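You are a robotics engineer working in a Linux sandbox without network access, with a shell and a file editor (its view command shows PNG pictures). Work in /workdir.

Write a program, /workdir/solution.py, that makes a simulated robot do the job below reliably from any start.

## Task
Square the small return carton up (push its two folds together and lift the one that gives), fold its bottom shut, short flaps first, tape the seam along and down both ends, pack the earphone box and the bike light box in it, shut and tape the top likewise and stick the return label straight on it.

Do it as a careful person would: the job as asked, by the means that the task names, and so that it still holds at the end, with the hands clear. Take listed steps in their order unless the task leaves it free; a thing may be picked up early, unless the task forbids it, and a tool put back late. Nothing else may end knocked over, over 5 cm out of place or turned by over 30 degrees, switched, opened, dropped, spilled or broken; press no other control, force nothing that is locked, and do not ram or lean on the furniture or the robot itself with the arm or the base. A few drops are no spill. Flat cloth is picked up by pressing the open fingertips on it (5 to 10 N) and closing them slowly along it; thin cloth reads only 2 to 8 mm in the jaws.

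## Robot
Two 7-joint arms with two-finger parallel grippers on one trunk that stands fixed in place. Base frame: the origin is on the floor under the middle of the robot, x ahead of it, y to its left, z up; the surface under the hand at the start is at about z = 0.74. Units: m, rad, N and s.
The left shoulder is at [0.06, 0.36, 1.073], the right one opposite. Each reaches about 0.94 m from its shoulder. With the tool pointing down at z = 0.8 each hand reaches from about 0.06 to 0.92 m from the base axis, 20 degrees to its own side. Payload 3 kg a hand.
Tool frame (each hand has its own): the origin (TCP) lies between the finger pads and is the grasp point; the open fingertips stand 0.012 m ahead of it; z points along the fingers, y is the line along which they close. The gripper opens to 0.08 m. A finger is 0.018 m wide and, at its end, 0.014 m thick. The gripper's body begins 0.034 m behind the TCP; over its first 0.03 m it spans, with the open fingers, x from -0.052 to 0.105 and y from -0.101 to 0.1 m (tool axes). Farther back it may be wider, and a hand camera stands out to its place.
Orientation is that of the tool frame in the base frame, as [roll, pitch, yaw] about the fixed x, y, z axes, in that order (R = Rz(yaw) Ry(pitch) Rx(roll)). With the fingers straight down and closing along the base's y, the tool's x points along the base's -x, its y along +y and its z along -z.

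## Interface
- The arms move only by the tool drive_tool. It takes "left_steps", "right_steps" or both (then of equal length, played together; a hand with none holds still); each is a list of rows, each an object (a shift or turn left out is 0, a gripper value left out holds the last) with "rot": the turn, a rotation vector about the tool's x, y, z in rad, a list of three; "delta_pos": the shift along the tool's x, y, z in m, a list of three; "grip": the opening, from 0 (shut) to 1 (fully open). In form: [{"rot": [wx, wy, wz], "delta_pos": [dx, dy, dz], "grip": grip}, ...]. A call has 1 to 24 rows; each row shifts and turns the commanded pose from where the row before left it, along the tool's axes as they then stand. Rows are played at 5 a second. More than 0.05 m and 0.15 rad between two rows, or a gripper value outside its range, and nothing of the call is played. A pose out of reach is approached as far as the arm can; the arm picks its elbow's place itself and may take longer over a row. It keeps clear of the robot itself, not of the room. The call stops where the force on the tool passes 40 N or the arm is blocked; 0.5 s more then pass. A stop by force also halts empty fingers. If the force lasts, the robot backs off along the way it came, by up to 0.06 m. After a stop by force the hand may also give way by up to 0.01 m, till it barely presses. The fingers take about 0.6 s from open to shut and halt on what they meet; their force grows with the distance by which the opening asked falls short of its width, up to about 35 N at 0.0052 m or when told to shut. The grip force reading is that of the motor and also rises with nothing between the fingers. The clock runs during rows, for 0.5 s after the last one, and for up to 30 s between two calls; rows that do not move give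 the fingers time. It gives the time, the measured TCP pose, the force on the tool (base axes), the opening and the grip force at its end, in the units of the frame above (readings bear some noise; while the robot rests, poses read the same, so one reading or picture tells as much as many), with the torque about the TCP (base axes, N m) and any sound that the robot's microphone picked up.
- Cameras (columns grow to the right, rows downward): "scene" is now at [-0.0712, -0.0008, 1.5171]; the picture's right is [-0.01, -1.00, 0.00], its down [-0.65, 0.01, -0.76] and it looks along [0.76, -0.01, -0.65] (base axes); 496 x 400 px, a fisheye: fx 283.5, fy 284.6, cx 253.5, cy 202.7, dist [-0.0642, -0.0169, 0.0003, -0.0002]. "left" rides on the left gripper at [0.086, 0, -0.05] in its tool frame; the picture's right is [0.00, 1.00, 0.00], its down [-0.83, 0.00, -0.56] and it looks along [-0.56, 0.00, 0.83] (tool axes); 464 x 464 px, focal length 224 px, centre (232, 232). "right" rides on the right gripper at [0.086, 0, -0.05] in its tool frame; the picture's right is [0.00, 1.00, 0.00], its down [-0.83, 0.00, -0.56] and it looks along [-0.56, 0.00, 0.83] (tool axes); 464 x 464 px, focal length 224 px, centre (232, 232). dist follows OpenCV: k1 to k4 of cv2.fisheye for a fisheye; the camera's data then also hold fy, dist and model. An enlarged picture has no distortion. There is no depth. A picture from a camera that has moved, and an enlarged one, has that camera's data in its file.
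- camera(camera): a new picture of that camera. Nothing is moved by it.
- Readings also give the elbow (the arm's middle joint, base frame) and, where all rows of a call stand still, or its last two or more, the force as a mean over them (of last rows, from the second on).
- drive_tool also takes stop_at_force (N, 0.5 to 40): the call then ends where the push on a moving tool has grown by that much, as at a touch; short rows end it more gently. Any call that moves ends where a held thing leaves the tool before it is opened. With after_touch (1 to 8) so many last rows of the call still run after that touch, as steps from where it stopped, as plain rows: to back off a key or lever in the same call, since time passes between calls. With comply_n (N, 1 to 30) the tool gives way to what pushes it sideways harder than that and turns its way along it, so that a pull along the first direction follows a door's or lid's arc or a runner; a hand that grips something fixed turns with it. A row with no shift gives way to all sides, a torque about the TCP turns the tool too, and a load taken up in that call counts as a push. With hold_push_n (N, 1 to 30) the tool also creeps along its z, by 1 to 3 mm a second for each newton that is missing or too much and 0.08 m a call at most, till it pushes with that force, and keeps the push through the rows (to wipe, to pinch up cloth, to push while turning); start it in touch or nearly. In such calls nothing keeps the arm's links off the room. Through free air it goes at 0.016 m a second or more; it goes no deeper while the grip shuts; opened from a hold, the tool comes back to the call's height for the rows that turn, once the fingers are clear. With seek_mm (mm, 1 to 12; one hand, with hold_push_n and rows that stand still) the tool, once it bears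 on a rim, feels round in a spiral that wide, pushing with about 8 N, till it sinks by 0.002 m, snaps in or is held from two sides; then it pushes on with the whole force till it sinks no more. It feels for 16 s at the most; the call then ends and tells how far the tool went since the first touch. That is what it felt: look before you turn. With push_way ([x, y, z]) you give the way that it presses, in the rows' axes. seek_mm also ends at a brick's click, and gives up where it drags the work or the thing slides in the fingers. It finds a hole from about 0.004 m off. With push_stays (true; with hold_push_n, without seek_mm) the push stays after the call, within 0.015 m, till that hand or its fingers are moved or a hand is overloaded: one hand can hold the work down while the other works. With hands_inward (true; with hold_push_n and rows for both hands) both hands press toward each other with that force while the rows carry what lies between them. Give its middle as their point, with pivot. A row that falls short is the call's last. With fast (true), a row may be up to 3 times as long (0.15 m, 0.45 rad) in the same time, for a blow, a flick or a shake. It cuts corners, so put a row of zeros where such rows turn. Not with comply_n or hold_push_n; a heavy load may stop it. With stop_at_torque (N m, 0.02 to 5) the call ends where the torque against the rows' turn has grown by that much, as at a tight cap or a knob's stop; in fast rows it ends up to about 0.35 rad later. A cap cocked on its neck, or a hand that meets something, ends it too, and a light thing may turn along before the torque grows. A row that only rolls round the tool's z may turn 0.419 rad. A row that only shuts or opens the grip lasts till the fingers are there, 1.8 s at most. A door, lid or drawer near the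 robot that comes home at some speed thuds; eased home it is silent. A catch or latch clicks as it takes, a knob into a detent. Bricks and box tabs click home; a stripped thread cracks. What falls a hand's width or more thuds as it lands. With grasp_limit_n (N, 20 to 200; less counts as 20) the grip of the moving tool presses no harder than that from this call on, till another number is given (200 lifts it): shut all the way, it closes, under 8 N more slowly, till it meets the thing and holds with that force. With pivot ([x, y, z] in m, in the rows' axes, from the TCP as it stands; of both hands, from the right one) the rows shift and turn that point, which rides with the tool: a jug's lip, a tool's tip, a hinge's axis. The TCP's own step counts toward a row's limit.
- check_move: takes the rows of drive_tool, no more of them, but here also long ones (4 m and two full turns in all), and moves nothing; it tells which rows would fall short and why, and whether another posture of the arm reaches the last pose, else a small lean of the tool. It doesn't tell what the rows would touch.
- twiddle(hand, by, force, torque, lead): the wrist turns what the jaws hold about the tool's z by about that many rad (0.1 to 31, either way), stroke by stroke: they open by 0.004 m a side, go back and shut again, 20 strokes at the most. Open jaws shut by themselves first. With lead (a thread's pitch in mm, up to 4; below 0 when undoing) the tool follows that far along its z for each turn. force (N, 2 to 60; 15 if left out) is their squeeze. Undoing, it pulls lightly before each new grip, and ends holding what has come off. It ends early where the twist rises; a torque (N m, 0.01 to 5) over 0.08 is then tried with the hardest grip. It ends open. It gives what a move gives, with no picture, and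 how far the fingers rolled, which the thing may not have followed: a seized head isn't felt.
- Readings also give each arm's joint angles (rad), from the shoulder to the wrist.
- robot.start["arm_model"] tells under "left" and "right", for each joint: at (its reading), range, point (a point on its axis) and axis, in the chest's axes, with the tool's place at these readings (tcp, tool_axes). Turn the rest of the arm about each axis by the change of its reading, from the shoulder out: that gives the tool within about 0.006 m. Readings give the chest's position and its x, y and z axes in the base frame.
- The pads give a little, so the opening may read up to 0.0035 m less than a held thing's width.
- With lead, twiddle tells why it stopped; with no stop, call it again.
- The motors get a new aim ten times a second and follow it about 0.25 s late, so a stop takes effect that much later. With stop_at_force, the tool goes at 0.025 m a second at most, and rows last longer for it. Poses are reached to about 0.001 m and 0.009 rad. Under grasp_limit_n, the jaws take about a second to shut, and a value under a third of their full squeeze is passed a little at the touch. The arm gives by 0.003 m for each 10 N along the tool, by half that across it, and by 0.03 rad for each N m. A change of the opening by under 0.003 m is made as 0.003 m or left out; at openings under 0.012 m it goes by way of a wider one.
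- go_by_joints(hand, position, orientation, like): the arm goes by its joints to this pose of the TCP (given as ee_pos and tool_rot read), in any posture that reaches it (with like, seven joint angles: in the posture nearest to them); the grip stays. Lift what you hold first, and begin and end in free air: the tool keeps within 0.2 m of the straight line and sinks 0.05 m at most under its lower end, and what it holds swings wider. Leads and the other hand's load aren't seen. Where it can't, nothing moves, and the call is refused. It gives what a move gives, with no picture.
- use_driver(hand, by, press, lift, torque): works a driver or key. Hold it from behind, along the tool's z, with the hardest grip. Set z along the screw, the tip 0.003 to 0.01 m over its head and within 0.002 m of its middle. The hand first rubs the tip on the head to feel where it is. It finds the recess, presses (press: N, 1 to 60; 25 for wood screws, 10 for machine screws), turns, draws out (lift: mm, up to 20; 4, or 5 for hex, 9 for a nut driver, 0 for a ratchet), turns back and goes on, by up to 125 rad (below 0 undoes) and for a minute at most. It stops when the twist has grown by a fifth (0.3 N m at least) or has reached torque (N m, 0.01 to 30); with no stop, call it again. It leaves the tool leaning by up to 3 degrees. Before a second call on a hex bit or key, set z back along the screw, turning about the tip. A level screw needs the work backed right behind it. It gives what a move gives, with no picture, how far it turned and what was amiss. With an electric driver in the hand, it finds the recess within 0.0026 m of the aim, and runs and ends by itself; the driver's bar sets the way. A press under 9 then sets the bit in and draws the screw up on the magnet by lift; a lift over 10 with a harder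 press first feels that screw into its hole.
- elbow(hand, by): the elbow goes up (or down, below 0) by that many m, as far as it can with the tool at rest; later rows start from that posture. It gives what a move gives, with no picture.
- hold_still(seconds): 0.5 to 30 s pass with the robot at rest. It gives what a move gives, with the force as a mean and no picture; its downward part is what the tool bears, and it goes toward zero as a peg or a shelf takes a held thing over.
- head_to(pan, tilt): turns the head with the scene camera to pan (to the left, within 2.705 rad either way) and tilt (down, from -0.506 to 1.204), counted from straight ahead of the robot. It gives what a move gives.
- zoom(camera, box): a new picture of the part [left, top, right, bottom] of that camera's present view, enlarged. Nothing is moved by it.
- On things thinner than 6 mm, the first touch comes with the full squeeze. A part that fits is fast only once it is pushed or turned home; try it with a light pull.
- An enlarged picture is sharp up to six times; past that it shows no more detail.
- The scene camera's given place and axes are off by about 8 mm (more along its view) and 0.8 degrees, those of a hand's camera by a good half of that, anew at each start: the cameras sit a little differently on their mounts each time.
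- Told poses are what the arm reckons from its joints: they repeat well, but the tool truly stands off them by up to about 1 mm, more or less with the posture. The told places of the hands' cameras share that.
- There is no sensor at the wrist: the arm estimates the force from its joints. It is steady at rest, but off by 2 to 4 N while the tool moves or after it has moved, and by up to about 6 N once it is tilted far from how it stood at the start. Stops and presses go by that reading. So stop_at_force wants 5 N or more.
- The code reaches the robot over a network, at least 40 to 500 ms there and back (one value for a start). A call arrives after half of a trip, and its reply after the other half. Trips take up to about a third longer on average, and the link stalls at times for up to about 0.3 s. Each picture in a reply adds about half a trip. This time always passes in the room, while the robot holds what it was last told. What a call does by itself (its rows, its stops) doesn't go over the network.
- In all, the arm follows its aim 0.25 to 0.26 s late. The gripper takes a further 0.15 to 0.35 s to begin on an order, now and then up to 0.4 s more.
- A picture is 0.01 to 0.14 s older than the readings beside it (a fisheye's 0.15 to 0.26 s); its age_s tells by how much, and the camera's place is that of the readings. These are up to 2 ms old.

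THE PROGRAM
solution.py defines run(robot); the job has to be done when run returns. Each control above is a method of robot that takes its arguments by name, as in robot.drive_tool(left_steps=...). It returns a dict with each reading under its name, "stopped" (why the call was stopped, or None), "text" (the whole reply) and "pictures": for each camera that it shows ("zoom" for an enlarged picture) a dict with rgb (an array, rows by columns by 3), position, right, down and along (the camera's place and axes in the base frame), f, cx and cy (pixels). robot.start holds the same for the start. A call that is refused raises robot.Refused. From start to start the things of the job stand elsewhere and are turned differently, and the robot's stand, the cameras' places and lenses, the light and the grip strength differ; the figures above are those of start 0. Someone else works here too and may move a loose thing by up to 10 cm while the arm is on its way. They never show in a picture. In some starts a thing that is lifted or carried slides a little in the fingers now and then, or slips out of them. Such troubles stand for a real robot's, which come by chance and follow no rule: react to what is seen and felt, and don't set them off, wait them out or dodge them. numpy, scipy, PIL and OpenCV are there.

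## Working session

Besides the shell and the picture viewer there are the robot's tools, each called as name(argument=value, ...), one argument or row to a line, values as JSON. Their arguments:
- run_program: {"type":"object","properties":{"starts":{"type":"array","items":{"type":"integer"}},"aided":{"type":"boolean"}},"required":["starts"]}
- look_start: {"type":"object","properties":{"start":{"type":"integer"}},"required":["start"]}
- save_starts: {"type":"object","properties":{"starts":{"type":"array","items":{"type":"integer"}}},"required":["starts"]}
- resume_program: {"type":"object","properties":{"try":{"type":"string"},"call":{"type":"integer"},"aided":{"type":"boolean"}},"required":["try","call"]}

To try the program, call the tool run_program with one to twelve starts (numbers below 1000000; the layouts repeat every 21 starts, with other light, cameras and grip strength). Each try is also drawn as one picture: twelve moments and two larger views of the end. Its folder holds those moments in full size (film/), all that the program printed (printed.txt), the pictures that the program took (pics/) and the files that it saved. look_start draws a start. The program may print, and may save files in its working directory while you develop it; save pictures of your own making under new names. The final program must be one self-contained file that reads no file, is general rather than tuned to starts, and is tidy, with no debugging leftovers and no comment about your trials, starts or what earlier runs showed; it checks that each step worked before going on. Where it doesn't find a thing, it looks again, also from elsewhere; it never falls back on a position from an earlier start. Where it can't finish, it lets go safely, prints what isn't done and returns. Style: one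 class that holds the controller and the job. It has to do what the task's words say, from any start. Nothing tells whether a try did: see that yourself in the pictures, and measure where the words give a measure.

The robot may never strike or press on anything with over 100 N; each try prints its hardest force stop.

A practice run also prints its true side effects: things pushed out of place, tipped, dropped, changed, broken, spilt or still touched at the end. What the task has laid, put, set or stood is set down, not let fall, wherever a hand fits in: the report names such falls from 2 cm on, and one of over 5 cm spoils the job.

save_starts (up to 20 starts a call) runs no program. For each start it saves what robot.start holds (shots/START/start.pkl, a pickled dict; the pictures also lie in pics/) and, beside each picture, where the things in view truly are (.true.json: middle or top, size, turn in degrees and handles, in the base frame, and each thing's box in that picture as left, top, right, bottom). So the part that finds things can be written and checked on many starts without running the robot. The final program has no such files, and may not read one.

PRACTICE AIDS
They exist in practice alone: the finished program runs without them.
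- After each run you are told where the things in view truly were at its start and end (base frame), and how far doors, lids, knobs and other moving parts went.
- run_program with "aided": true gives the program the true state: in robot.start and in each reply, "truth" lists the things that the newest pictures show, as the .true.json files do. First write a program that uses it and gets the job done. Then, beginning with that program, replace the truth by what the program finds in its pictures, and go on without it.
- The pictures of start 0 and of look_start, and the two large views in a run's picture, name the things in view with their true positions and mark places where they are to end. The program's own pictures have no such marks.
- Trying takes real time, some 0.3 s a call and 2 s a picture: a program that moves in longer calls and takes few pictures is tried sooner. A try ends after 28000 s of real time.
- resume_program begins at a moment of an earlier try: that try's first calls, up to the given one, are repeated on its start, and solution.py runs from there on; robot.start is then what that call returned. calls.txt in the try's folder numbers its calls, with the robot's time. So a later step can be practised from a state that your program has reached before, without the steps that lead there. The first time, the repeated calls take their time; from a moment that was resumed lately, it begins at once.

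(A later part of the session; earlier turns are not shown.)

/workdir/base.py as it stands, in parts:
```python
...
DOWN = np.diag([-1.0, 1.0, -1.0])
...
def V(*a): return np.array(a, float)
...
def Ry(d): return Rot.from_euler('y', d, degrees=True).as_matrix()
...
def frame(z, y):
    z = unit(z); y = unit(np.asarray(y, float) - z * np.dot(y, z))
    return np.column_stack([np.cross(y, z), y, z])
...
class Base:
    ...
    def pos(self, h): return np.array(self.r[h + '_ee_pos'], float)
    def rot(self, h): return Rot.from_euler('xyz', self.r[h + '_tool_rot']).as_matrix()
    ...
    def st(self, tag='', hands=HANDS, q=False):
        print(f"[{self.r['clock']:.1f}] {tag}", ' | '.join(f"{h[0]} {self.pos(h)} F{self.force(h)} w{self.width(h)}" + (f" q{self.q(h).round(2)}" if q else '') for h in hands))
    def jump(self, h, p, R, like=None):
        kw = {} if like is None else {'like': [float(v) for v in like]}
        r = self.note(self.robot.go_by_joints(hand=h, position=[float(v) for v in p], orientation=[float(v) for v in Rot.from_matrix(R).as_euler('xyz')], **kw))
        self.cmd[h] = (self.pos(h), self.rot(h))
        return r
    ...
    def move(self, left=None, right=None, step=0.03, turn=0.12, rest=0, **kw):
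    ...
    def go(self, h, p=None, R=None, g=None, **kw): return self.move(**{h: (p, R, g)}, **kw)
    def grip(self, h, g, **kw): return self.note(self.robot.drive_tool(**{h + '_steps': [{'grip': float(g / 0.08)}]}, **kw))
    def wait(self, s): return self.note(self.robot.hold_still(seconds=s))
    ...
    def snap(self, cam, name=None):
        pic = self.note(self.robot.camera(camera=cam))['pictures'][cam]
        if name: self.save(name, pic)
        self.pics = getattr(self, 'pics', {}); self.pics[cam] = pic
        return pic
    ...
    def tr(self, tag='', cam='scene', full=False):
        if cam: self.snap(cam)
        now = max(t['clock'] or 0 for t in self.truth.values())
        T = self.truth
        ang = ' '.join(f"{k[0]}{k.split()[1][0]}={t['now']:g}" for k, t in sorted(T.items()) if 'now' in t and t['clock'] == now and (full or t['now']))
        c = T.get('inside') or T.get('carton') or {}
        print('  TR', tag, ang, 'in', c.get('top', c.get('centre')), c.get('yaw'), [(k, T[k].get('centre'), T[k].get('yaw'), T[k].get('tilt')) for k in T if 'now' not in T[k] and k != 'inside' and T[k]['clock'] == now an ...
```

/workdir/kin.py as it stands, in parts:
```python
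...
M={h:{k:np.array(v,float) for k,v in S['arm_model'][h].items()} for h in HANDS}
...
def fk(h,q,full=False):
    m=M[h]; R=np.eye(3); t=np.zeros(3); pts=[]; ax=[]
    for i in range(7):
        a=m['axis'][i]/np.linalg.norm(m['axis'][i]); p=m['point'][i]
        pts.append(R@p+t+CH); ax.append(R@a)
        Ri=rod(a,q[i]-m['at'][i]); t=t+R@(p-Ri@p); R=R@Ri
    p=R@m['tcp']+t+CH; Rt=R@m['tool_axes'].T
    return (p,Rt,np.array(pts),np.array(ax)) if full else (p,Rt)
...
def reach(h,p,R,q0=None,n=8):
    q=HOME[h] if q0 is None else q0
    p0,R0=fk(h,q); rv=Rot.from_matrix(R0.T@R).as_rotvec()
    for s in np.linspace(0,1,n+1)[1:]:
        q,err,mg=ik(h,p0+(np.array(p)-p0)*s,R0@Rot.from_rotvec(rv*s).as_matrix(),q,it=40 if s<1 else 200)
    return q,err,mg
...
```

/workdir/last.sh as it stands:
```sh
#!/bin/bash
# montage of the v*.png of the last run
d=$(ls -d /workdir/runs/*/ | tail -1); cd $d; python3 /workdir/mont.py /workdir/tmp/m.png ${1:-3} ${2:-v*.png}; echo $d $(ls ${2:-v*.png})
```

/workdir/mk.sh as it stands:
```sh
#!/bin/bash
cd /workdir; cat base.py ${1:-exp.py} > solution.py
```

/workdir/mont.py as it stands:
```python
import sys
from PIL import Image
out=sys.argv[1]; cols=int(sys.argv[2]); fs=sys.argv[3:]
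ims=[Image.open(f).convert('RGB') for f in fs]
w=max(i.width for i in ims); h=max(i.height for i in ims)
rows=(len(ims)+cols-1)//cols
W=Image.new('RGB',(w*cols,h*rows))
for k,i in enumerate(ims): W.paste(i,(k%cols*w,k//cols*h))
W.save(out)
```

View /workdir/tmp/m.png

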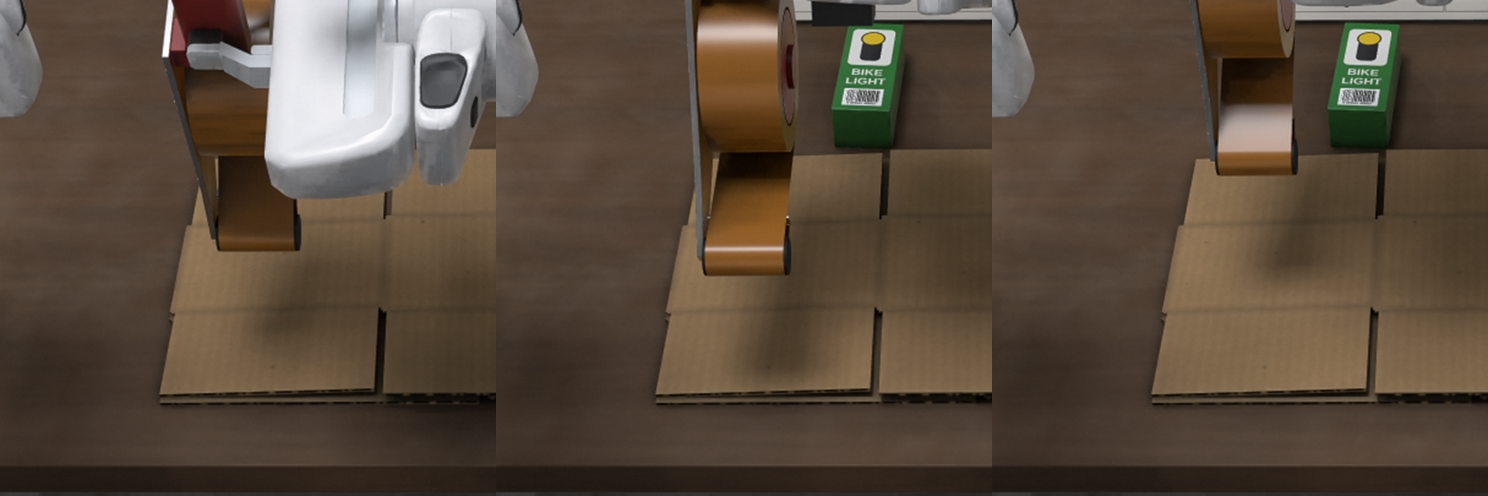

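```bash
cd /workdir; for r in 013 014 015 016 017; do echo == $r; sed -n '/^def run/,$p' runs/${r}_start3/solution.py | head -40; tail -12 runs/${r}_start3/printed.txt | cut -c1-220; done
```

```text
== 013
def run(robot):
    b=Base(robot)
    b.note(robot.head_to(pan=0.05,tilt=0.75))
    arc=square(b,0.105)
    p=b.cmd['right'][0]
    b.go('right',V(p[0],p[1],0.875),lean(0),step=0.005); b.tr()
    b.go('right',V(p[0],p[1],0.85),step=0.003,stop_at_force=7); b.st('palm'); b.tr()
    b.go('right',b.cmd['right'][0]+V(0,0,-0.003),rest=3); b.st('press'); b.tr()
    b.go('left',b.pos('left')+V(0,0.04,0.03),step=0.01); b.st('left away'); b.tr(); b.snap('scene','held')
    # left hand pushes the left bottom flap in
    yl=b.truth['left wall']['centre'][1]; print(b.truth['left wall'],b.truth['left bottom flap'])
    RV=frame([0,0,-1],[1,0,0])
    b.go('left',V(0.62,yl+0.06,0.93),DOWN,g=0); b.st(q=True)
    b.snap('left','l')
[23.9] 90 l [0.6952 0.2559 0.7662] F[-1.1  5.2  0.2] w0.055 q[-0.52  0.93  0.61  1.78  0.4   0.64 -2.01] | r [0.6954 0.0019 0.9046] F[ 0.7 -1.6  1.1] w0.055 q[ 0.56  0.72 -0.08  1.44  0.16  0.94  1.99]
  TR  bw=88.3 ft=0.2 lw=91.7 in [0.652, 0.124, 0.829] -90.0 [('carton', [0.694, 0.132, 0.753], -90.0, 6)]
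   STOP 26.2 stopped in row 6 (right hand): the force on the tool passed its limit at 49 N (the readings are from after the stop); the commanded pose is now the measured one
  TR  bw=87.2 ft=0.2 lw=92.8 in [0.652, 0.124, 0.829] -90.0 [('carton', [0.694, 0.132, 0.753], -90.0, 6)]
[27.6] palm l [0.6953 0.2558 0.7659] F[-1.1  4.4  0.8] w0.055 | r [0.6965 0.0056 0.9049] F[1.  0.1 3.4] w0.055
  TR  bw=87.1 ft=0.2 lw=92.9 in [0.652, 0.124, 0.829] -90.0 [('carton', [0.694, 0.132, 0.752], -90.0, 6)]
[29.1] press l [0.6952 0.2559 0.7659] F[-0.9  4.2  0.7] w0.055 | r [0.6965 0.0057 0.9048] F[-0.1 -0.3  8.1] w0.055
  TR  bw=87.1 ft=0.2 lw=92.9 in [0.652, 0.124, 0.829] -90.0 [('carton', [0.694, 0.132, 0.752], -90.0, 6)]
[31.1] left away l [0.6956 0.299  0.7962] F[0.7 1.  0.6] w0.055 | r [0.6965 0.0057 0.9048] F[-0.1  0.   8.3] w0.055
  TR  bb=0.1 bt=0.1 bw=92.8 ft=0.2 lw=87.2 in [0.652, 0.132, 0.818] -90.0 [('carton', [0.694, 0.132, 0.742], -90.0, 0)]
{'name': 'small return carton left wall', 'centre': [0.694, 0.241, 0.819], 'moves': 'turns', 'axis': [-1.0, 0.0, 0.0], 'pivot': [0.694, 0.235, 0.894], 'now': 87.2, 'shut_open': [90.0, 0.0], 'clock': 23} {'name': 'small r
[35.2]  l [0.6204 0.3033 0.9304] F[-0.1 -0.3 -1. ] w0.0 q[ 0.1   0.23  0.01  2.16 -0.02  0.75  0.12] | r [0.6965 0.0058 0.9048] F[0.1 0.3 7.9] w0.055 q[ 0.59  0.75 -0.1   1.4   0.12  0.98  2.02]
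== 014
def run(robot):
    b=Base(robot)
    b.cmd['right']=(b.pos('right')+V(0,0,-0.003),b.rot('right'))
    b.go('left',V(0.695,0.16,0.95),lean(0),g=0.055)
    b.go('left',V(0.695,0.16,0.90),step=0.004,stop_at_force=5); b.st('touch'); 
    b.go('left',b.cmd['left'][0]+V(0,0,-0.003),rest=2); b.st('press')
    b.go('right',b.pos('right')+V(0,-0.1,0.1)); b.tr()
    p0=b.cmd['left'][0].copy(); t0=np.radians(b.truth['left wall']['now'])
    def arc(th):
        th=np.radians(th); return p0+V(0,0.15*(np.cos(t0)-np.cos(th)),0.15*(np.sin(th)-np.sin(t0)))
    cur=87
    for t in [100,120,100,90,80,70,90,155,120,100,90,80,70,60]:
        ts=np.linspace(cur,t,int(abs(t-cur)/4)+2)[1:]
        b.move(left=[(arc(x),) for x in ts],rest=4); cur=t; b.st(str(t),['left']); b.tr()
    for dz in [0.004,0.01,0.03]:
        b.go('left',arc(60)+V(0,0,dz),step=0.002,rest=3); b.st('lift',['left']); b.tr()
    b.wait(10); b.tr()
  TR  bb=0.1 bt=0.1 bw=138.7 ft=0.2 lw=41.3 in [0.651, 0.188, 0.818] -90.0 [('carton', [0.693, 0.188, 0.742], -90.0, 0)]
[80.1] 70 l [0.6945 0.2204 0.9739] F[-0.7  1.  -0.5] w0.055
  TR  bb=0.1 bt=0.1 bw=138.7 ft=0.2 lw=41.3 in [0.651, 0.188, 0.818] -90.0 [('carton', [0.693, 0.188, 0.742], -90.0, 0)]
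[82.2] 60 l [0.6941 0.1974 0.9632] F[ 0.5  0.9 -0.4] w0.055
  TR  bb=0.1 bt=0.1 bw=138.7 ft=0.2 lw=41.3 in [0.651, 0.188, 0.818] -90.0 [('carton', [0.693, 0.188, 0.742], -90.0, 0)]
[84.1] lift l [0.694  0.1976 0.967 ] F[ 0.2  0.3 -0.8] w0.055
  TR  bb=0.1 bt=0.1 bw=138.7 ft=0.2 lw=41.3 in [0.651, 0.188, 0.818] -90.0 [('carton', [0.693, 0.188, 0.742], -90.0, 0)]
[86.1] lift l [0.6941 0.1975 0.9731] F[ 0.4  0.6 -0.5] w0.055
  TR  bb=0.1 bt=0.1 bw=138.7 ft=0.2 lw=41.3 in [0.651, 0.188, 0.818] -90.0 [('carton', [0.693, 0.188, 0.742], -90.0, 0)]
[89.4] lift l [0.6949 0.1974 0.993 ] F[-0.7  0.5 -0.2] w0.055
  TR  bb=0.1 bt=0.1 bw=138.7 ft=0.2 lw=41.3 in [0.651, 0.188, 0.818] -90.0 [('carton', [0.693, 0.188, 0.742], -90.0, 0)]
  TR  bb=0.1 bt=0.1 bw=138.7 ft=0.2 lw=41.3 in [0.651, 0.188, 0.818] -90.0 [('carton', [0.693, 0.188, 0.742], -90.0, 0)]
== 015
def run(robot):
    b=Base(robot)
    b.cmd['right']=(b.pos('right')+V(0,0,-0.003),b.rot('right'))
    b.go('left',V(0.695,0.205,0.95),lean(0),g=0.055)
    b.go('left',V(0.695,0.205,0.90),step=0.004,stop_at_force=5); b.st('touch'); 
    b.go('left',b.cmd['left'][0]+V(0,0,-0.003),rest=2); b.st('press')
    b.go('right',b.pos('right')+V(0,-0.1,0.1)); b.tr()
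    p0=b.cmd['left'][0].copy(); t0=np.radians(b.truth['left wall']['now'])
    def arc(th):
        th=np.radians(th); return p0+V(0,0.15*(np.cos(t0)-np.cos(th)),0.15*(np.sin(th)-np.sin(t0)))
    cur=87
    for t in [120,150,120,100,90]:
        ts=np.linspace(cur,t,int(abs(t-cur)/4)+2)[1:]
        b.move(left=[(arc(x),) for x in ts],rest=4); cur=t; b.st(str(t),["left"]); b.tr()
    for dz in [0.004,0.01,0.03]:
        b.go('left',arc(90)+V(0,0,dz),step=0.002,rest=3); b.st('lift',['left']); b.tr()
    b.wait(10); b.tr()
  TR  bb=0.1 bt=0.1 bw=138.7 ft=0.2 lw=41.3 in [0.651, 0.187, 0.818] -90.0 []
[57.9] 100 l [0.6946 0.3435 0.9553] F[0.1 1.4 0.5] w0.055
  TR  bb=0.1 bt=0.1 bw=138.7 ft=0.2 lw=41.3 in [0.651, 0.187, 0.818] -90.0 []
[60.1] 90 l [0.6943 0.3175 0.9574] F[-0.2  0.8  0. ] w0.055
  TR  bb=0.1 bt=0.1 bw=138.7 ft=0.2 lw=41.3 in [0.651, 0.187, 0.818] -90.0 []
[61.8] lift l [0.6942 0.3175 0.9609] F[ 0.5  0.7 -0.4] w0.055
  TR  bb=0.1 bt=0.1 bw=138.7 ft=0.2 lw=41.3 in [0.651, 0.187, 0.818] -90.0 []
[63.8] lift l [0.6942 0.3176 0.9672] F[ 0.4  0.3 -1. ] w0.055
  TR  bb=0.1 bt=0.1 bw=138.7 ft=0.2 lw=41.3 in [0.651, 0.187, 0.818] -90.0 []
[67.2] lift l [0.694  0.3176 0.987 ] F[ 0.2  0.6 -0.7] w0.055
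  TR  bb=0.1 bt=0.1 bw=138.7 ft=0.2 lw=41.3 in [0.651, 0.187, 0.818] -90.0 []
  TR  bb=0.1 bt=0.1 bw=138.7 ft=0.2 lw=41.3 in [0.651, 0.187, 0.818] -90.0 []
== 016
def run(robot):
    b=Base(robot)
    b.cmd['right']=(b.pos('right')+V(0,0,-0.003),b.rot('right'))
    b.go('left',V(0.695,0.205,0.95),lean(0),g=0.055)
    b.go('left',V(0.695,0.205,0.9085),step=0.004); b.st('touch'); 
    b.go('left',b.cmd['left'][0]+V(0,0,-0.003),rest=2); b.st('press')
    b.go('right',b.pos('right')+V(0,-0.1,0.1)); b.tr()
    p0=b.cmd['left'][0].copy(); t0=np.radians(b.truth['left wall']['now'])
    def arc(th):
        th=np.radians(th); return p0+V(0,0.15*(np.cos(t0)-np.cos(th)),0.15*(np.sin(th)-np.sin(t0)))
    cur=87
    for t in [120,150,120,100,90]:
        ts=np.linspace(cur,t,int(abs(t-cur)/4)+2)[1:]
        b.move(left=[(arc(x),) for x in ts],rest=4); cur=t; b.st(str(t),["left"]); b.tr()
    for dz in [0.004,0.01,0.03]:
        b.go('left',arc(90)+V(0,0,dz),step=0.002,rest=3); b.st('lift',['left']); b.tr()
    b.wait(10); b.tr()
Traceback (most recent call last):
  File "solution.py", line 134, in run
    b.go('right',b.pos('right')+V(0,-0.1,0.1)); b.tr()
                                                ~~~~^^
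  File "solution.py", line 126, in tr
    print('  TR', tag, ang, 'in', c['top'], c['yaw'], [(k, T[k].get('centre'), T[k].get('yaw'), T[k].get('tilt')) for k in T if 'now' not in T[k] and k != 'inside' and T[k]['clock'] == now and full])
                                  ~^^^^^^^
TypeError: 'NoneType' object is not subscriptable
== 017
def run(robot):
    b=Base(robot)
    b.cmd['right']=(b.pos('right')+V(0,0,-0.003),b.rot('right'))
    b.go('left',V(0.695,0.205,0.95),lean(0),g=0.055)
    b.go('left',V(0.695,0.205,0.9085),step=0.004); b.st('touch'); 
    b.go('left',b.cmd['left'][0]+V(0,0,-0.003),rest=2); b.st('press')
    b.go('right',b.pos('right')+V(0,-0.1,0.1)); b.tr()
    p0=b.cmd['left'][0].copy(); t0=np.radians(b.truth['left wall']['now'])
    def arc(th):
        th=np.radians(th); return p0+V(0,0.15*(np.cos(t0)-np.cos(th)),0.15*(np.sin(th)-np.sin(t0)))
    cur=87
    for t in [120,150,120,100,90]:
        ts=np.linspace(cur,t,int(abs(t-cur)/4)+2)[1:]
        b.move(left=[(arc(x),) for x in ts],rest=4); cur=t; b.st(str(t),["left"]); b.tr()
    for dz in [0.004,0.01,0.03]:
        b.go('left',arc(90)+V(0,0,dz),step=0.002,rest=3); b.st('lift',['left']); b.tr()
    b.wait(10); b.tr()
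  TR  bb=0.1 bt=0.1 bw=58.5 ft=0.2 lw=121.5 rw=121.5 in [0.65, 0.179, 0.868] -91.0 []
[56.8] 100 l [0.6946 0.2398 0.9055] F[-1.1  2.5  5.5] w0.055
  TR  bb=0.1 bt=0.1 bw=76.8 ft=0.3 lw=103.2 rw=103.2 in [0.65, 0.179, 0.868] -91.0 []
[59.0] 90 l [0.6942 0.2129 0.9093] F[-1.8  2.1  7.8] w0.055
  TR  bb=0.1 bt=0.1 bw=87.1 ft=0.3 lw=92.9 in [0.65, 0.179, 0.868] -91.0 []
[60.7] lift l [0.695  0.2138 0.9097] F[-0.3  1.3  0.6] w0.055
  TR  bb=0.1 bt=0.1 bw=86.8 ft=0.3 lw=93.2 rw=93.2 in [0.65, 0.179, 0.868] -91.0 []
[62.7] lift l [0.6949 0.2141 0.9155] F[ 0.5  0.8 -0.7] w0.055
  TR  bb=0.1 bt=0.1 bw=103.2 fb=0.1 ft=0.3 lw=76.8 in [0.65, 0.179, 0.868] -91.0 []
[66.1] lift l [0.6946 0.2142 0.9349] F[-0.2 -0.3 -0.4] w0.055
  TR  bb=0.1 bt=0.1 bw=103.2 fb=0.1 ft=0.3 lw=76.8 in [0.65, 0.179, 0.868] -91.0 []
  TR  bb=0.1 bt=0.1 bw=103.2 fb=0.1 ft=0.3 lw=76.8 in [0.65, 0.179, 0.868] -91.0 []
```

```bash
cd /workdir
sed -n 20,30p runs/013_start3/calls.txt | cut -c1-200
cat > exp.py <<'EOF'
def run(robot):
    b=Base(robot)
    b.st()
    b.cmd['right']=(b.pos('right')+V(0,0,-0.002),b.rot('right'))
    b.go('left',V(0.62,0.45,1.0),DOWN)
    p0=b.cmd['right'][0].copy(); t0=np.radians(87)
    def arc(th):
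        th=np.radians(th); return p0+V(0,0.15*(np.cos(t0)-np.cos(th)),0.15*(np.sin(th)-np.sin(t0)))
    cur=87
    for t in [110,125,138,110,92]:
        ts=np.linspace(cur,t,int(abs(t-cur)/4)+2)[1:]
        b.move(right=[(arc(x),) for x in ts],rest=2); cur=t; b.st(str(t),["right"]); b.tr()
    b.go('right',arc(92)+V(0,0,0.01),step=0.003); b.go('right',arc(92)+V(0,0,0.06)); b.tr(full=True)
    b.snap('scene','s')
EOF
./mk.sh
```

```text
20 31.1 s drive_tool
21 31.2 s camera
22 31.4 s camera
23 35.2 s drive_tool
24 35.3 s camera
```

resume_program(
  try="runs/013_start3",
  call=24,
  aided=true,
)

```text
start 3: the program ran to its end; ended at 52 s after 15 calls; force stops 0; side effects: none; picture: runs/021_start3/film.png
truly, at the start (base frame, m): earphone box middle [0.612, 0.407, 0.757], turned 27.0 degrees; small return carton inside top [0.653, 0.105, 0.818], turned -90.0 degrees; bike light box middle [0.892, 0.083, 0.76], turned -93.0 degrees; return label middle [0.738, -0.425, 0.815], turned -90.0 degrees; red tape gun middle [0.719, -0.262, 0.769], turned 0.0 degrees; small return carton back bottom flap middle [0.609, -0.045, 0.751], turned to 0.0 degrees (shut 90.0, open 0.0); small return carton back wall middle [0.695, -0.045, 0.751], turned to 178.0 degrees (shut 90.0, open 0.0); small return carton left bottom flap middle [0.613, 0.14, 0.748], turned to 0.0 degrees (shut 90.0, open 0.0); small return carton back top flap middle [0.781, -0.045, 0.751], turned to 0.0 degrees (shut 90.0, open 0.0); small return carton front bottom flap middle [0.609, 0.105, 0.742], turned to 0.0 degrees (shut 90.0, open 0.0); label feeder middle [0.771, -0.425, 0.777], turned -90.0 degrees; small return carton left wall middle [0.695, 0.14, 0.748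], turned to 2.0 degrees (shut 90.0, open 0.0); small return carton left top flap middle [0.777, 0.14, 0.748], turned to 0.0 degrees (shut 90.0, open 0.0); small return carton front top flap middle [0.781, 0.105, 0.742], turned to 0.0 degrees (shut 90.0, open 0.0)
truly, at the end (base frame, m): small return carton middle [0.693, 0.124, 0.742], turned -90.0 degrees; earphone box middle [0.612, 0.407, 0.757], turned 27.0 degrees; bike light box middle [0.892, 0.083, 0.76], turned -93.0 degrees; return label middle [0.738, -0.425, 0.815], turned -90.0 degrees; small return carton back wall middle [0.693, 0.105, 0.894], turned to 97.4 degrees (shut 90.0, open 0.0); small return carton back top flap middle [0.779, 0.105, 0.894], turned to 0.1 degrees (shut 90.0, open 0.0); small return carton back bottom flap middle [0.607, 0.105, 0.894], turned to 0.1 degrees (shut 90.0, open 0.0); small return carton right top flap middle [0.776, 0.003, 0.818], turned to -0.0 degrees (shut 90.0, open 0.0); small return carton right bottom flap middle [0.611, 0.002, 0.818], turned to -0.0 degrees (shut 90.0, open 0.0); small return carton left wall middle [0.693, 0.226, 0.818], turned to 82.6 degrees (shut 90.0, open 0.0); small return carton front top flap middle [0.779, 0.124, 0.742], turned to 0.2 degrees (shut 90.0, open 0.0); small return carton front bottom flap middle [0.607, 0.124, 0.742], turned to 0.0 degrees (shut 90.0, open 0.0); small return carton left top flap middle [0.775, 0.226, 0.818], turned to 0.0 degrees (shut 90.0, open 0.0); small return carton left bottom flap middle [0.611, 0.226, 0.818], turned to 0.0 degrees (shut 90.0, open 0.0); red tape gun middle [0.719, -0.262, 0.769], turned 0.0 degrees; carton leaflet middle [1.099, 0.02, 0.873], turned -90.0 degrees
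truly, parts that move: small return carton back bottom flap turns from 90 (shut) to 0 (open) degrees: 0 at the start, 0 to 0.1 on the way, 0.1 at the end; small return carton back wall turns from 90 (shut) to 0 (open) degrees: 178 at the start, 45 to 178 on the way, 97.4 at the end; small return carton left bottom flap turns from 90 (shut) to 0 (open) degrees: 0 at the start, 0 to 0 on the way, 0 at the end; small return carton back top flap turns from 90 (shut) to 0 (open) degrees: 0 at the start, 0 to 0.1 on the way, 0.1 at the end; small return carton front bottom flap turns from 90 (shut) to 0 (open) degrees: 0 at the start, 0 to 0 on the way, 0 at the end; small return carton left wall turns from 90 (shut) to 0 (open) degrees: 2 at the start, 2 to 135 on the way, 82.6 at the end; small return carton left top flap turns from 90 (shut) to 0 (open) degrees: 0 at the start, 0 to 0 on the way, 0 at the end; small return carton front top flap turns from 90 (shut) to 0 (open) degrees: 0 at the start, 0 to 0.2 on the way, 0.2 at the end
[35.3]  l [0.6206 0.3033 0.9304] F[-0.1 -0.3 -1. ] w0.0 | r [0.6965 0.0056 0.9052] F[0.8 0.3 7.3] w0.055
[40.2] 110 r [0.6963 0.0664 0.8967] F[3.  1.2 8.4] w0.055
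  TR  bb=0.1 bt=0.1 bw=69.3 ft=0.2 lw=110.7 rw=110.7 in [0.694, 0.133, 0.742] -90.0 []
[42.2] 125 r [0.6967 0.0997 0.8757] F[2.8 2.2 1.9] w0.055
  TR  bb=0.1 bt=0.1 bw=52 ft=0.2 lw=128 rw=128 in [0.695, 0.127, 0.742] -90.0 []
[44.1] 138 r [0.6991 0.1231 0.8635] F[ 0.3 -9.6 21.7] w0.0554
  TR  bb=0.1 bt=0.1 bw=45 ft=0.2 lw=135 rw=135 in [0.653, 0.136, 0.818] -90.0 []
[46.9] 110 r [0.6967 0.0645 0.8938] F[0.5 2.6 0.4] w0.055
  TR  bb=0.1 bt=0.1 bw=66.1 ft=0.2 lw=113.9 rw=113.9 in [0.651, 0.123, 0.818] -90.0 []
[49.1] 92 r [0.6967 0.0184 0.9049] F[0.8 0.9 4.7] w0.055
  TR  bb=0.1 bt=0.1 bw=84.4 ft=0.2 lw=95.6 in [0.651, 0.123, 0.818] -90.0 []
  TR  bb=0.1 bt=0.1 bw=97.4 fb=0 ft=0.2 lb=0 lt=0 lw=82.6 rb=-0 in [0.651, 0.123, 0.818] -90.0 [('carton', [0.693, 0.124, 0.742], -90.0, 0), ('earphone box', [0.612, 0.407, 0.757], 27.0, 0), ('red tape gun', [0.719, -0.262, 0.769], 0.0, 0), ('carton leaflet', [1.099, 0.02, 0.873], -90.0, 0)]
```

```bash
cd /workdir
cat > exp.py <<'EOF'
def run(robot):
    b=Base(robot)
    b.cmd['right']=(b.pos('right')+V(0,0,-0.002),b.rot('right'))
    b.go('left',V(0.62,0.45,1.0),DOWN)
    p0=b.cmd['right'][0].copy(); t0=np.radians(87)
    def arc(th):
        th=np.radians(th); return p0+V(0,0.15*(np.cos(t0)-np.cos(th)),0.15*(np.sin(th)-np.sin(t0)))
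    cur=87
    for t in [110,131,92]:
        ts=np.linspace(cur,t,int(abs(t-cur)/4)+2)[1:]
        b.move(right=[(arc(x),) for x in ts],rest=2); cur=t; b.st(str(t),["right"]); b.tr()
        if t==131:
            for k in range(4): b.wait(5); b.st('',['right'])
    b.go('right',arc(92)+V(0,0,0.01),step=0.003); b.go('right',arc(92)+V(0,0,0.06)); b.tr()
    b.wait(20); b.tr()
EOF
./mk.sh
```

```text
(no output)
```

resume_program(
  try="runs/013_start3",
  call=24,
  aided=true,
)

```text
start 3: the program ran to its end; ended at 92 s after 16 calls; force stops 0; side effects: none; picture: runs/022_start3/film.png
truly, at the start (base frame, m): earphone box middle [0.612, 0.407, 0.757], turned 27.0 degrees; small return carton inside top [0.653, 0.105, 0.818], turned -90.0 degrees; bike light box middle [0.892, 0.083, 0.76], turned -93.0 degrees; return label middle [0.738, -0.425, 0.815], turned -90.0 degrees; red tape gun middle [0.719, -0.262, 0.769], turned 0.0 degrees; small return carton back bottom flap middle [0.609, -0.045, 0.751], turned to 0.0 degrees (shut 90.0, open 0.0); small return carton back wall middle [0.695, -0.045, 0.751], turned to 178.0 degrees (shut 90.0, open 0.0); small return carton left bottom flap middle [0.613, 0.14, 0.748], turned to 0.0 degrees (shut 90.0, open 0.0); small return carton back top flap middle [0.781, -0.045, 0.751], turned to 0.0 degrees (shut 90.0, open 0.0); small return carton front bottom flap middle [0.609, 0.105, 0.742], turned to 0.0 degrees (shut 90.0, open 0.0); label feeder middle [0.771, -0.425, 0.777], turned -90.0 degrees; small return carton left wall middle [0.695, 0.14, 0.748], turned to 2.0 degrees (shut 90.0, open 0.0); small return carton left top flap middle [0.777, 0.14, 0.748], turned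 to 0.0 degrees (shut 90.0, open 0.0); small return carton front top flap middle [0.781, 0.105, 0.742], turned to 0.0 degrees (shut 90.0, open 0.0)
truly, at the end (base frame, m): small return carton middle [0.694, 0.124, 0.742], turned -90.0 degrees; earphone box middle [0.612, 0.407, 0.757], turned 27.0 degrees; return label middle [0.738, -0.425, 0.815], turned -90.0 degrees; small return carton back wall middle [0.694, 0.127, 0.895], turned to 88.7 degrees (shut 90.0, open 0.0); small return carton right wall middle [0.695, 0.013, 0.819], turned to 91.3 degrees (shut 90.0, open 0.0); small return carton back top flap middle [0.781, 0.127, 0.895], turned to 0.1 degrees (shut 90.0, open 0.0); small return carton back bottom flap middle [0.608, 0.127, 0.895], turned to 0.1 degrees (shut 90.0, open 0.0); small return carton right top flap middle [0.777, 0.014, 0.819], turned to 0.0 degrees (shut 90.0, open 0.0); small return carton right bottom flap middle [0.612, 0.013, 0.819], turned to 0.0 degrees (shut 90.0, open 0.0); small return carton front top flap middle [0.781, 0.124, 0.742], turned to 0.2 degrees (shut 90.0, open 0.0); small return carton front bottom flap middle [0.608, 0.123, 0.742], turned to 0.1 degrees (shut 90.0, open 0.0); small return carton left wall middle [0.694, 0.237, 0.819], turned to 91.3 degrees (shut 90.0, open 0.0); small return carton left top flap middle [0.777, 0.237, 0.819], turned to -0.0 degrees (shut 90.0, open 0.0); small return carton left bottom flap middle [0.612, 0.237, 0.819], turned to -0.0 degrees (shut 90.0, open 0.0); red tape gun middle [0.719, -0.262, 0.769], turned 0.0 degrees; carton leaflet middle [1.099, 0.02, 0.873], turned -90.0 degrees
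truly, parts that move: small return carton back bottom flap turns from 90 (shut) to 0 (open) degrees: 0 at the start, 0 to 0.1 on the way, 0.1 at the end; small return carton back wall turns from 90 (shut) to 0 (open) degrees: 178 at the start, 45.9 to 178 on the way, 88.7 at the end; small return carton left bottom flap turns from 90 (shut) to 0 (open) degrees: 0 at the start, 0 to 0 on the way, -0 at the end; small return carton back top flap turns from 90 (shut) to 0 (open) degrees: 0 at the start, 0 to 0.1 on the way, 0.1 at the end; small return carton front bottom flap turns from 90 (shut) to 0 (open) degrees: 0 at the start, 0 to 0.1 on the way, 0.1 at the end; small return carton left wall turns from 90 (shut) to 0 (open) degrees: 2 at the start, 2 to 134.1 on the way, 91.3 at the end; small return carton left top flap turns from 90 (shut) to 0 (open) degrees: 0 at the start, 0 to 0 on the way, -0 at the end; small return carton front top flap turns from 90 (shut) to 0 (open) degrees: 0 at the start, 0 to 0.2 on the way, 0.2 at the end
[40.2] 110 r [0.6963 0.0664 0.8967] F[3.  1.2 8.4] w0.055
  TR  bb=0.1 bt=0.1 bw=69.3 ft=0.2 lw=110.7 rw=110.7 in [0.694, 0.133, 0.742] -90.0 []
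[42.6] 131 r [0.696  0.1112 0.8656] F[2.4 1.3 1.9] w0.055
  TR  bb=0.1 bt=0.1 bw=45.9 ft=0.2 lw=134.1 rw=134.1 in [0.652, 0.126, 0.818] -90.0 []
[48.3]  r [0.6962 0.1111 0.8657] F[2.6 1.  1.4] w0.055
[53.9]  r [0.6962 0.1112 0.8657] F[2.7 1.1 1.3] w0.055
[59.5]  r [0.6962 0.1112 0.8657] F[2.9 1.1 1.4] w0.055
[65.2]  r [0.6963 0.1112 0.8657] F[3.  1.  1.5] w0.055
[68.2] 92 r [0.6965 0.018  0.9049] F[0.6 2.9 5.8] w0.055
  TR  bb=0.1 bt=0.1 bw=84.5 fb=0.1 ft=0.2 lw=95.5 in [0.652, 0.123, 0.818] -90.0 []
  TR  bb=0.1 bt=0.1 bw=88.7 fb=0.1 ft=0.2 lw=91.3 in [0.652, 0.123, 0.818] -90.0 []
  TR  bb=0.1 bt=0.1 bw=88.7 fb=0.1 ft=0.2 lw=91.3 in [0.652, 0.123, 0.818] -90.0 []
```

```bash
cd /workdir; tail -2 runs/022_start3/calls.txt
cat > tmp/k1.py <<'EOF'
import sys; sys.path.insert(0,'/workdir')
from kin import *
for yc in [-0.05,0.05,0.12,0.2]:
  for sy in [1,-1]:
    R=frame([1,0,0],[0,0,sy])
    Rd=frame([0,0,-1],[sy,0,0])
    q,err,mg=reach('right',V(0.6,yc,1.0),Rd)
    q,err,mg=reach('right',V(0.55,yc,0.896),R,q)
    print(yc,sy,q.round(2),round(err,4),round(mg,2),fk('right',q,True)[2][3].round(2))
EOF
python3 tmp/k1.py; python3 -c "
import sys; sys.path.insert(0,'/workdir')
from kin import *
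print(M['right']['range'])"
```

```text
39 91.5 s hold_still
40 91.6 s camera
-0.05 1 [ 1.84  1.44 -0.9   2.24  1.19 -0.58  2.08] 0.0653 0.0 [ 0.04 -0.03  1.06]
-0.05 -1 [ 0.94  0.45 -0.14  2.38 -2.29  1.32  1.38] 0.0 0.57 [ 0.19 -0.2   1.32]
0.05 1 [ 2.21  1.73 -1.23  2.09  1.34 -0.02  2.08] 0.0856 0.0 [-0.06 -0.07  1.  ]
0.05 -1 [ 1.19  0.59 -0.27  2.13 -2.09  1.21  1.28] 0.0 0.77 [ 0.17 -0.14  1.29]
0.12 1 [ 2.17  1.73 -1.38  1.97  1.2   0.13  2.08] 0.1193 0.0 [-0.05 -0.06  1.01]
0.12 -1 [ 1.32  0.72 -0.35  1.93 -1.95  1.14  1.19] 0.0 0.89 [ 0.15 -0.11  1.26]
0.2 1 [ 2.06  1.73 -1.55  1.79  1.08  0.26  2.08] 0.1705 0.0 [-0.01 -0.05  1.02]
0.2 -1 [ 1.41  0.89 -0.44  1.66 -1.76  1.05  1.05] 0.0 0.84 [ 0.14 -0.08  1.21]
[[-2.8623  2.8623]
 [-1.7279  1.7279]
 [-2.8623  2.8623]
 [ 0.1047  3.0369]
 [-2.8623  2.8623]
 [-0.576   3.1241]
 [-3.6477  2.0769]]
```

```bash
cd /workdir && cat > exp.py <<'EOF'
def run(robot):
    b=Base(robot)
    c=V(0.694,0.127,0.818)
    R0=frame([1,0,0],[0,0,-1])
    b.go('right',V(0.55,0.0,1.05),DOWN,g=0.05)
    print(b.jump('right',V(0.52,0.127,0.93),R0,like=[1.32,0.72,-0.35,1.93,-1.95,1.14,1.19])['stopped']); b.st(q=True)
    b.go('right',V(0.53,0.127,0.895),R0); b.snap('right','a')
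    b.go('right',V(0.589,0.127,0.895),step=0.015,rest=2); b.snap('right','b')
    b.grip('right',0,grasp_limit_n=20); b.st('pinch',['right']); print(b.r['right_finger_force']); b.tr()
    def pose(a,m,xc):
        h=0.74+0.123*np.sin(np.radians(min(a,90)))+0.0785*np.cos(np.radians(min(a,90)))+m
        return (V(xc,0.127,h)+Ry(a)@V(-0.105,0,0.077),Ry(a)@R0)
    for a,m,xc in [(15,0.01,0.69),(30,0.03,0.68),(60,0.04,0.66),(90,0.04,0.65)]:
        b.go('right',*pose(a,m,xc),step=0.015,turn=0.07,rest=2); b.st(str(a),['right'],q=True); b.tr(full=True); b.snap('scene','s')
    b.go('right',*pose(90,0.0,0.65),step=0.008,rest=2); b.st('down',['right']); b.tr(full=True)
    b.grip('right',0.04); b.go('right',b.cmd['right'][0]+V(0,0,0.08)); b.tr(full=True); b.snap('scene','s')
EOF
./mk.sh
```

```text
(no output)
```

resume_program(
  try="runs/022_start3",
  call=40,
  aided=true,
)

```text
start 3: the program ran to its end; ended at 122 s after 26 calls; force stops 0; side effects: none; picture: runs/023_start3/film.png
truly, at the start (base frame, m): earphone box middle [0.612, 0.407, 0.757], turned 27.0 degrees; small return carton inside top [0.653, 0.105, 0.818], turned -90.0 degrees; bike light box middle [0.892, 0.083, 0.76], turned -93.0 degrees; return label middle [0.738, -0.425, 0.815], turned -90.0 degrees; red tape gun middle [0.719, -0.262, 0.769], turned 0.0 degrees; small return carton back bottom flap middle [0.609, -0.045, 0.751], turned to 0.0 degrees (shut 90.0, open 0.0); small return carton back wall middle [0.695, -0.045, 0.751], turned to 178.0 degrees (shut 90.0, open 0.0); small return carton left bottom flap middle [0.613, 0.14, 0.748], turned to 0.0 degrees (shut 90.0, open 0.0); small return carton back top flap middle [0.781, -0.045, 0.751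], turned to 0.0 degrees (shut 90.0, open 0.0); small return carton front bottom flap middle [0.609, 0.105, 0.742], turned to 0.0 degrees (shut 90.0, open 0.0); label feeder middle [0.771, -0.425, 0.777], turned -90.0 degrees; small return carton left wall middle [0.695, 0.14, 0.748], turned to 2.0 degrees (shut 90.0, open 0.0); small return carton left top flap middle [0.777, 0.14, 0.748], turned to 0.0 degrees (shut 90.0, open 0.0); small return carton front top flap middle [0.781, 0.105, 0.742], turned to 0.0 degrees (shut 90.0, open 0.0)
truly, at the end (base frame, m): small return carton middle [0.587, 0.133, 0.864], turned -90.0 degrees; earphone box middle [0.612, 0.407, 0.757], turned 27.0 degrees; small return carton inside top [0.664, 0.133, 0.906], turned -90.0 degrees; bike light box middle [0.892, 0.083, 0.76], turned -93.0 degrees; small return carton back bottom flap middle [0.739, 0.125, 0.95], turned to 1.4 degrees (shut 90.0, open 0.0); small return carton right bottom flap middle [0.663, 0.017, 0.946], turned to 0.0 degrees (shut 90.0, open 0.0); small return carton front bottom flap middle [0.587, 0.133, 0.95], turned to 0.1 degrees (shut 90.0, open 0.0); small return carton left bottom flap middle [0.664, 0.241, 0.946], turned to -0.0 degrees (shut 90.0, open 0.0); small return carton back wall middle [0.74, 0.125, 0.864], turned to 92.9 degrees (shut 90.0, open 0.0); small return carton right wall middle [0.663, 0.017, 0.864], turned to 87.1 degrees (shut 90.0, open 0.0); small return carton left wall middle [0.664, 0.241, 0.864], turned to 87.1 degrees (shut 90.0, open 0.0); small return carton back top flap middle [0.74, 0.125, 0.778], turned to 0.1 degrees (shut 90.0, open 0.0); small return carton right top flap middle [0.663, 0.017, 0.782],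 turned to 0.0 degrees (shut 90.0, open 0.0); small return carton left top flap middle [0.664, 0.241, 0.782], turned to -0.0 degrees (shut 90.0, open 0.0); small return carton front top flap middle [0.588, 0.133, 0.778], turned to 1.5 degrees (shut 90.0, open 0.0)
truly, parts that move: small return carton back bottom flap turns from 90 (shut) to 0 (open) degrees: 0 at the start, -2 to 2.6 on the way, 1.4 at the end; small return carton back wall turns from 90 (shut) to 0 (open) degrees: 178 at the start, 45.9 to 178 on the way, 92.9 at the end; small return carton left bottom flap turns from 90 (shut) to 0 (open) degrees: 0 at the start, 0 to 0 on the way, -0 at the end; small return carton back top flap turns from 90 (shut) to 0 (open) degrees: 0 at the start, 0 to 0.1 on the way, 0.1 at the end; small return carton front bottom flap turns from 90 (shut) to 0 (open) degrees: 0 at the start, 0 to 0.1 on the way, 0.1 at the end; small return carton left wall turns from 90 (shut) to 0 (open) degrees: 2 at the start, 2 to 134.1 on the way, 87.1 at the end; small return carton left top flap turns from 90 (shut) to 0 (open) degrees: 0 at the start, 0 to 0 on the way, -0 at the end; small return carton front top flap turns from 90 (shut) to 0 (open) degrees: 0 at the start, 0 to 2.3 on the way, 1.5 at the end
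1 bw=89 fb=0.1 ft=0.2 lw=91 rw=91 in [0.652, 0.124, 0.819] -90.0 []
[108.1] 15 r [0.6082 0.1278 0.9594] F[ 1.8 -1.5 -0.5] w0.0035 q[ 1.11  0.58 -0.29  1.81 -1.84  0.8   0.87]
  TR  bb=0.4 bt=0.1 bw=90.3 fb=0.1 ft=0.2 lb=-0 lt=-0 lw=89.7 rb=0 rt=0 rw=89.7 in [0.648, 0.127, 0.869] -90.0 [('carton', [0.668, 0.127, 0.783], -90.0, 16), ('earphone box', [0.612, 0.407, 0.757], 27.0, 0), ('bike light box', [0.892, 0.083, 0.76], -93.0, 0)]
[110.6] 30 r [0.6271 0.1273 1.0186] F[ 1.  -2.2 -1.7] w0.0035 q[ 0.97  0.48 -0.22  1.74 -1.44  0.6   0.4 ]
  TR  bb=0.4 bt=0.1 bw=91 fb=0.1 ft=0.2 lb=-0 lt=-0 lw=89 rb=0 rt=0 rw=89 in [0.643, 0.129, 0.92] -90.0 [('carton', [0.64, 0.129, 0.833], -90.0, 31), ('earphone box', [0.612, 0.407, 0.757], 27.0, 0), ('bike light box', [0.892, 0.083, 0.76], -93.0, 0)]
[113.6] 60 r [0.6738 0.1277 1.0553] F[ 0.9  0.1 -1.2] w0.0035 q[ 0.64  0.58  0.11  1.41 -0.57  0.82 -0.52]
  TR  bb=-0.6 bt=0.1 bw=91.9 fb=0.1 ft=0.2 lb=-0 lt=-0 lw=88.1 rb=0 rt=0 rw=88.1 in [0.64, 0.132, 0.961] -90.0 [('carton', [0.596, 0.132, 0.885], -90.0, 59), ('earphone box', [0.612, 0.407, 0.757], 27.0, 0), ('bike light box', [0.892, 0.083, 0.76], -93.0, 0)]
    TEXT 116.1 ['right hand out of reach, approached as far as the arm can: row 7 (row 7: the arm is stretched; short by 0.01 m and 0.07 rad)']
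[116.1] 90 r [0.7127 0.1269 1.019 ] F[ 0.8  0.5 -0.2] w0.0035 q[ 0.61  1.11  0.18  0.48 -0.25  1.46 -0.87]
  TR  bb=-2 bt=0.1 bw=92.7 fb=0.1 ft=0.2 lb=-0 lt=-0 lw=87.3 rb=0 rt=0 rw=87.3 in [0.646, 0.133, 0.943] -90.0 [('carton', [0.578, 0.132, 0.888], -90.0, 80), ('earphone box', [0.612, 0.407, 0.757], 27.0, 0), ('carton leaflet', [1.099, 0.02, 0.873], -90.0, 0), ('bike light box', [0.892, 0.083, 0.76], -93.0, 0)]
[118.6] down r [0.7179 0.1266 0.9808] F[0.6 1.8 1. ] w0.0035
  TR  bb=2.6 bt=0.1 bw=92.8 fb=0.1 ft=2.3 lb=-0 lt=-0 lw=87.2 rb=0 rt=0 rw=87.2 in [0.649, 0.133, 0.912] -90.0 [('carton', [0.576, 0.133, 0.864], -90.0, 85), ('earphone box', [0.612, 0.407, 0.757], 27.0, 0), ('carton leaflet', [1.099, 0.02, 0.873], -90.0, 0), ('bike light box', [0.892, 0.083, 0.76], -93.0, 0)]
    TEXT 121.3 ['right hand out of reach, approached as far as the arm can: row 3 (row 3: the arm is stretched; short by 0.018 m and 0.0 rad)']
  TR  bb=1.4 bt=0.1 bw=92.9 fb=0.1 ft=1.5 lb=-0 lt=-0 lw=87.1 rb=0 rt=0 rw=87.1 in [0.664, 0.133, 0.906] -90.0 [('carton', [0.587, 0.133, 0.864], -90.0, 90), ('earphone box', [0.612, 0.407, 0.757], 27.0, 0), ('bike light box', [0.892, 0.083, 0.76], -93.0, 0)]
```

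```bash
cd /workdir && ./last.sh 4
```

```text
/workdir/runs/023_start3/ v01_a.png v02_b.png v03_s.png v04_s.png v05_s.png v06_s.png v07_s.png
```

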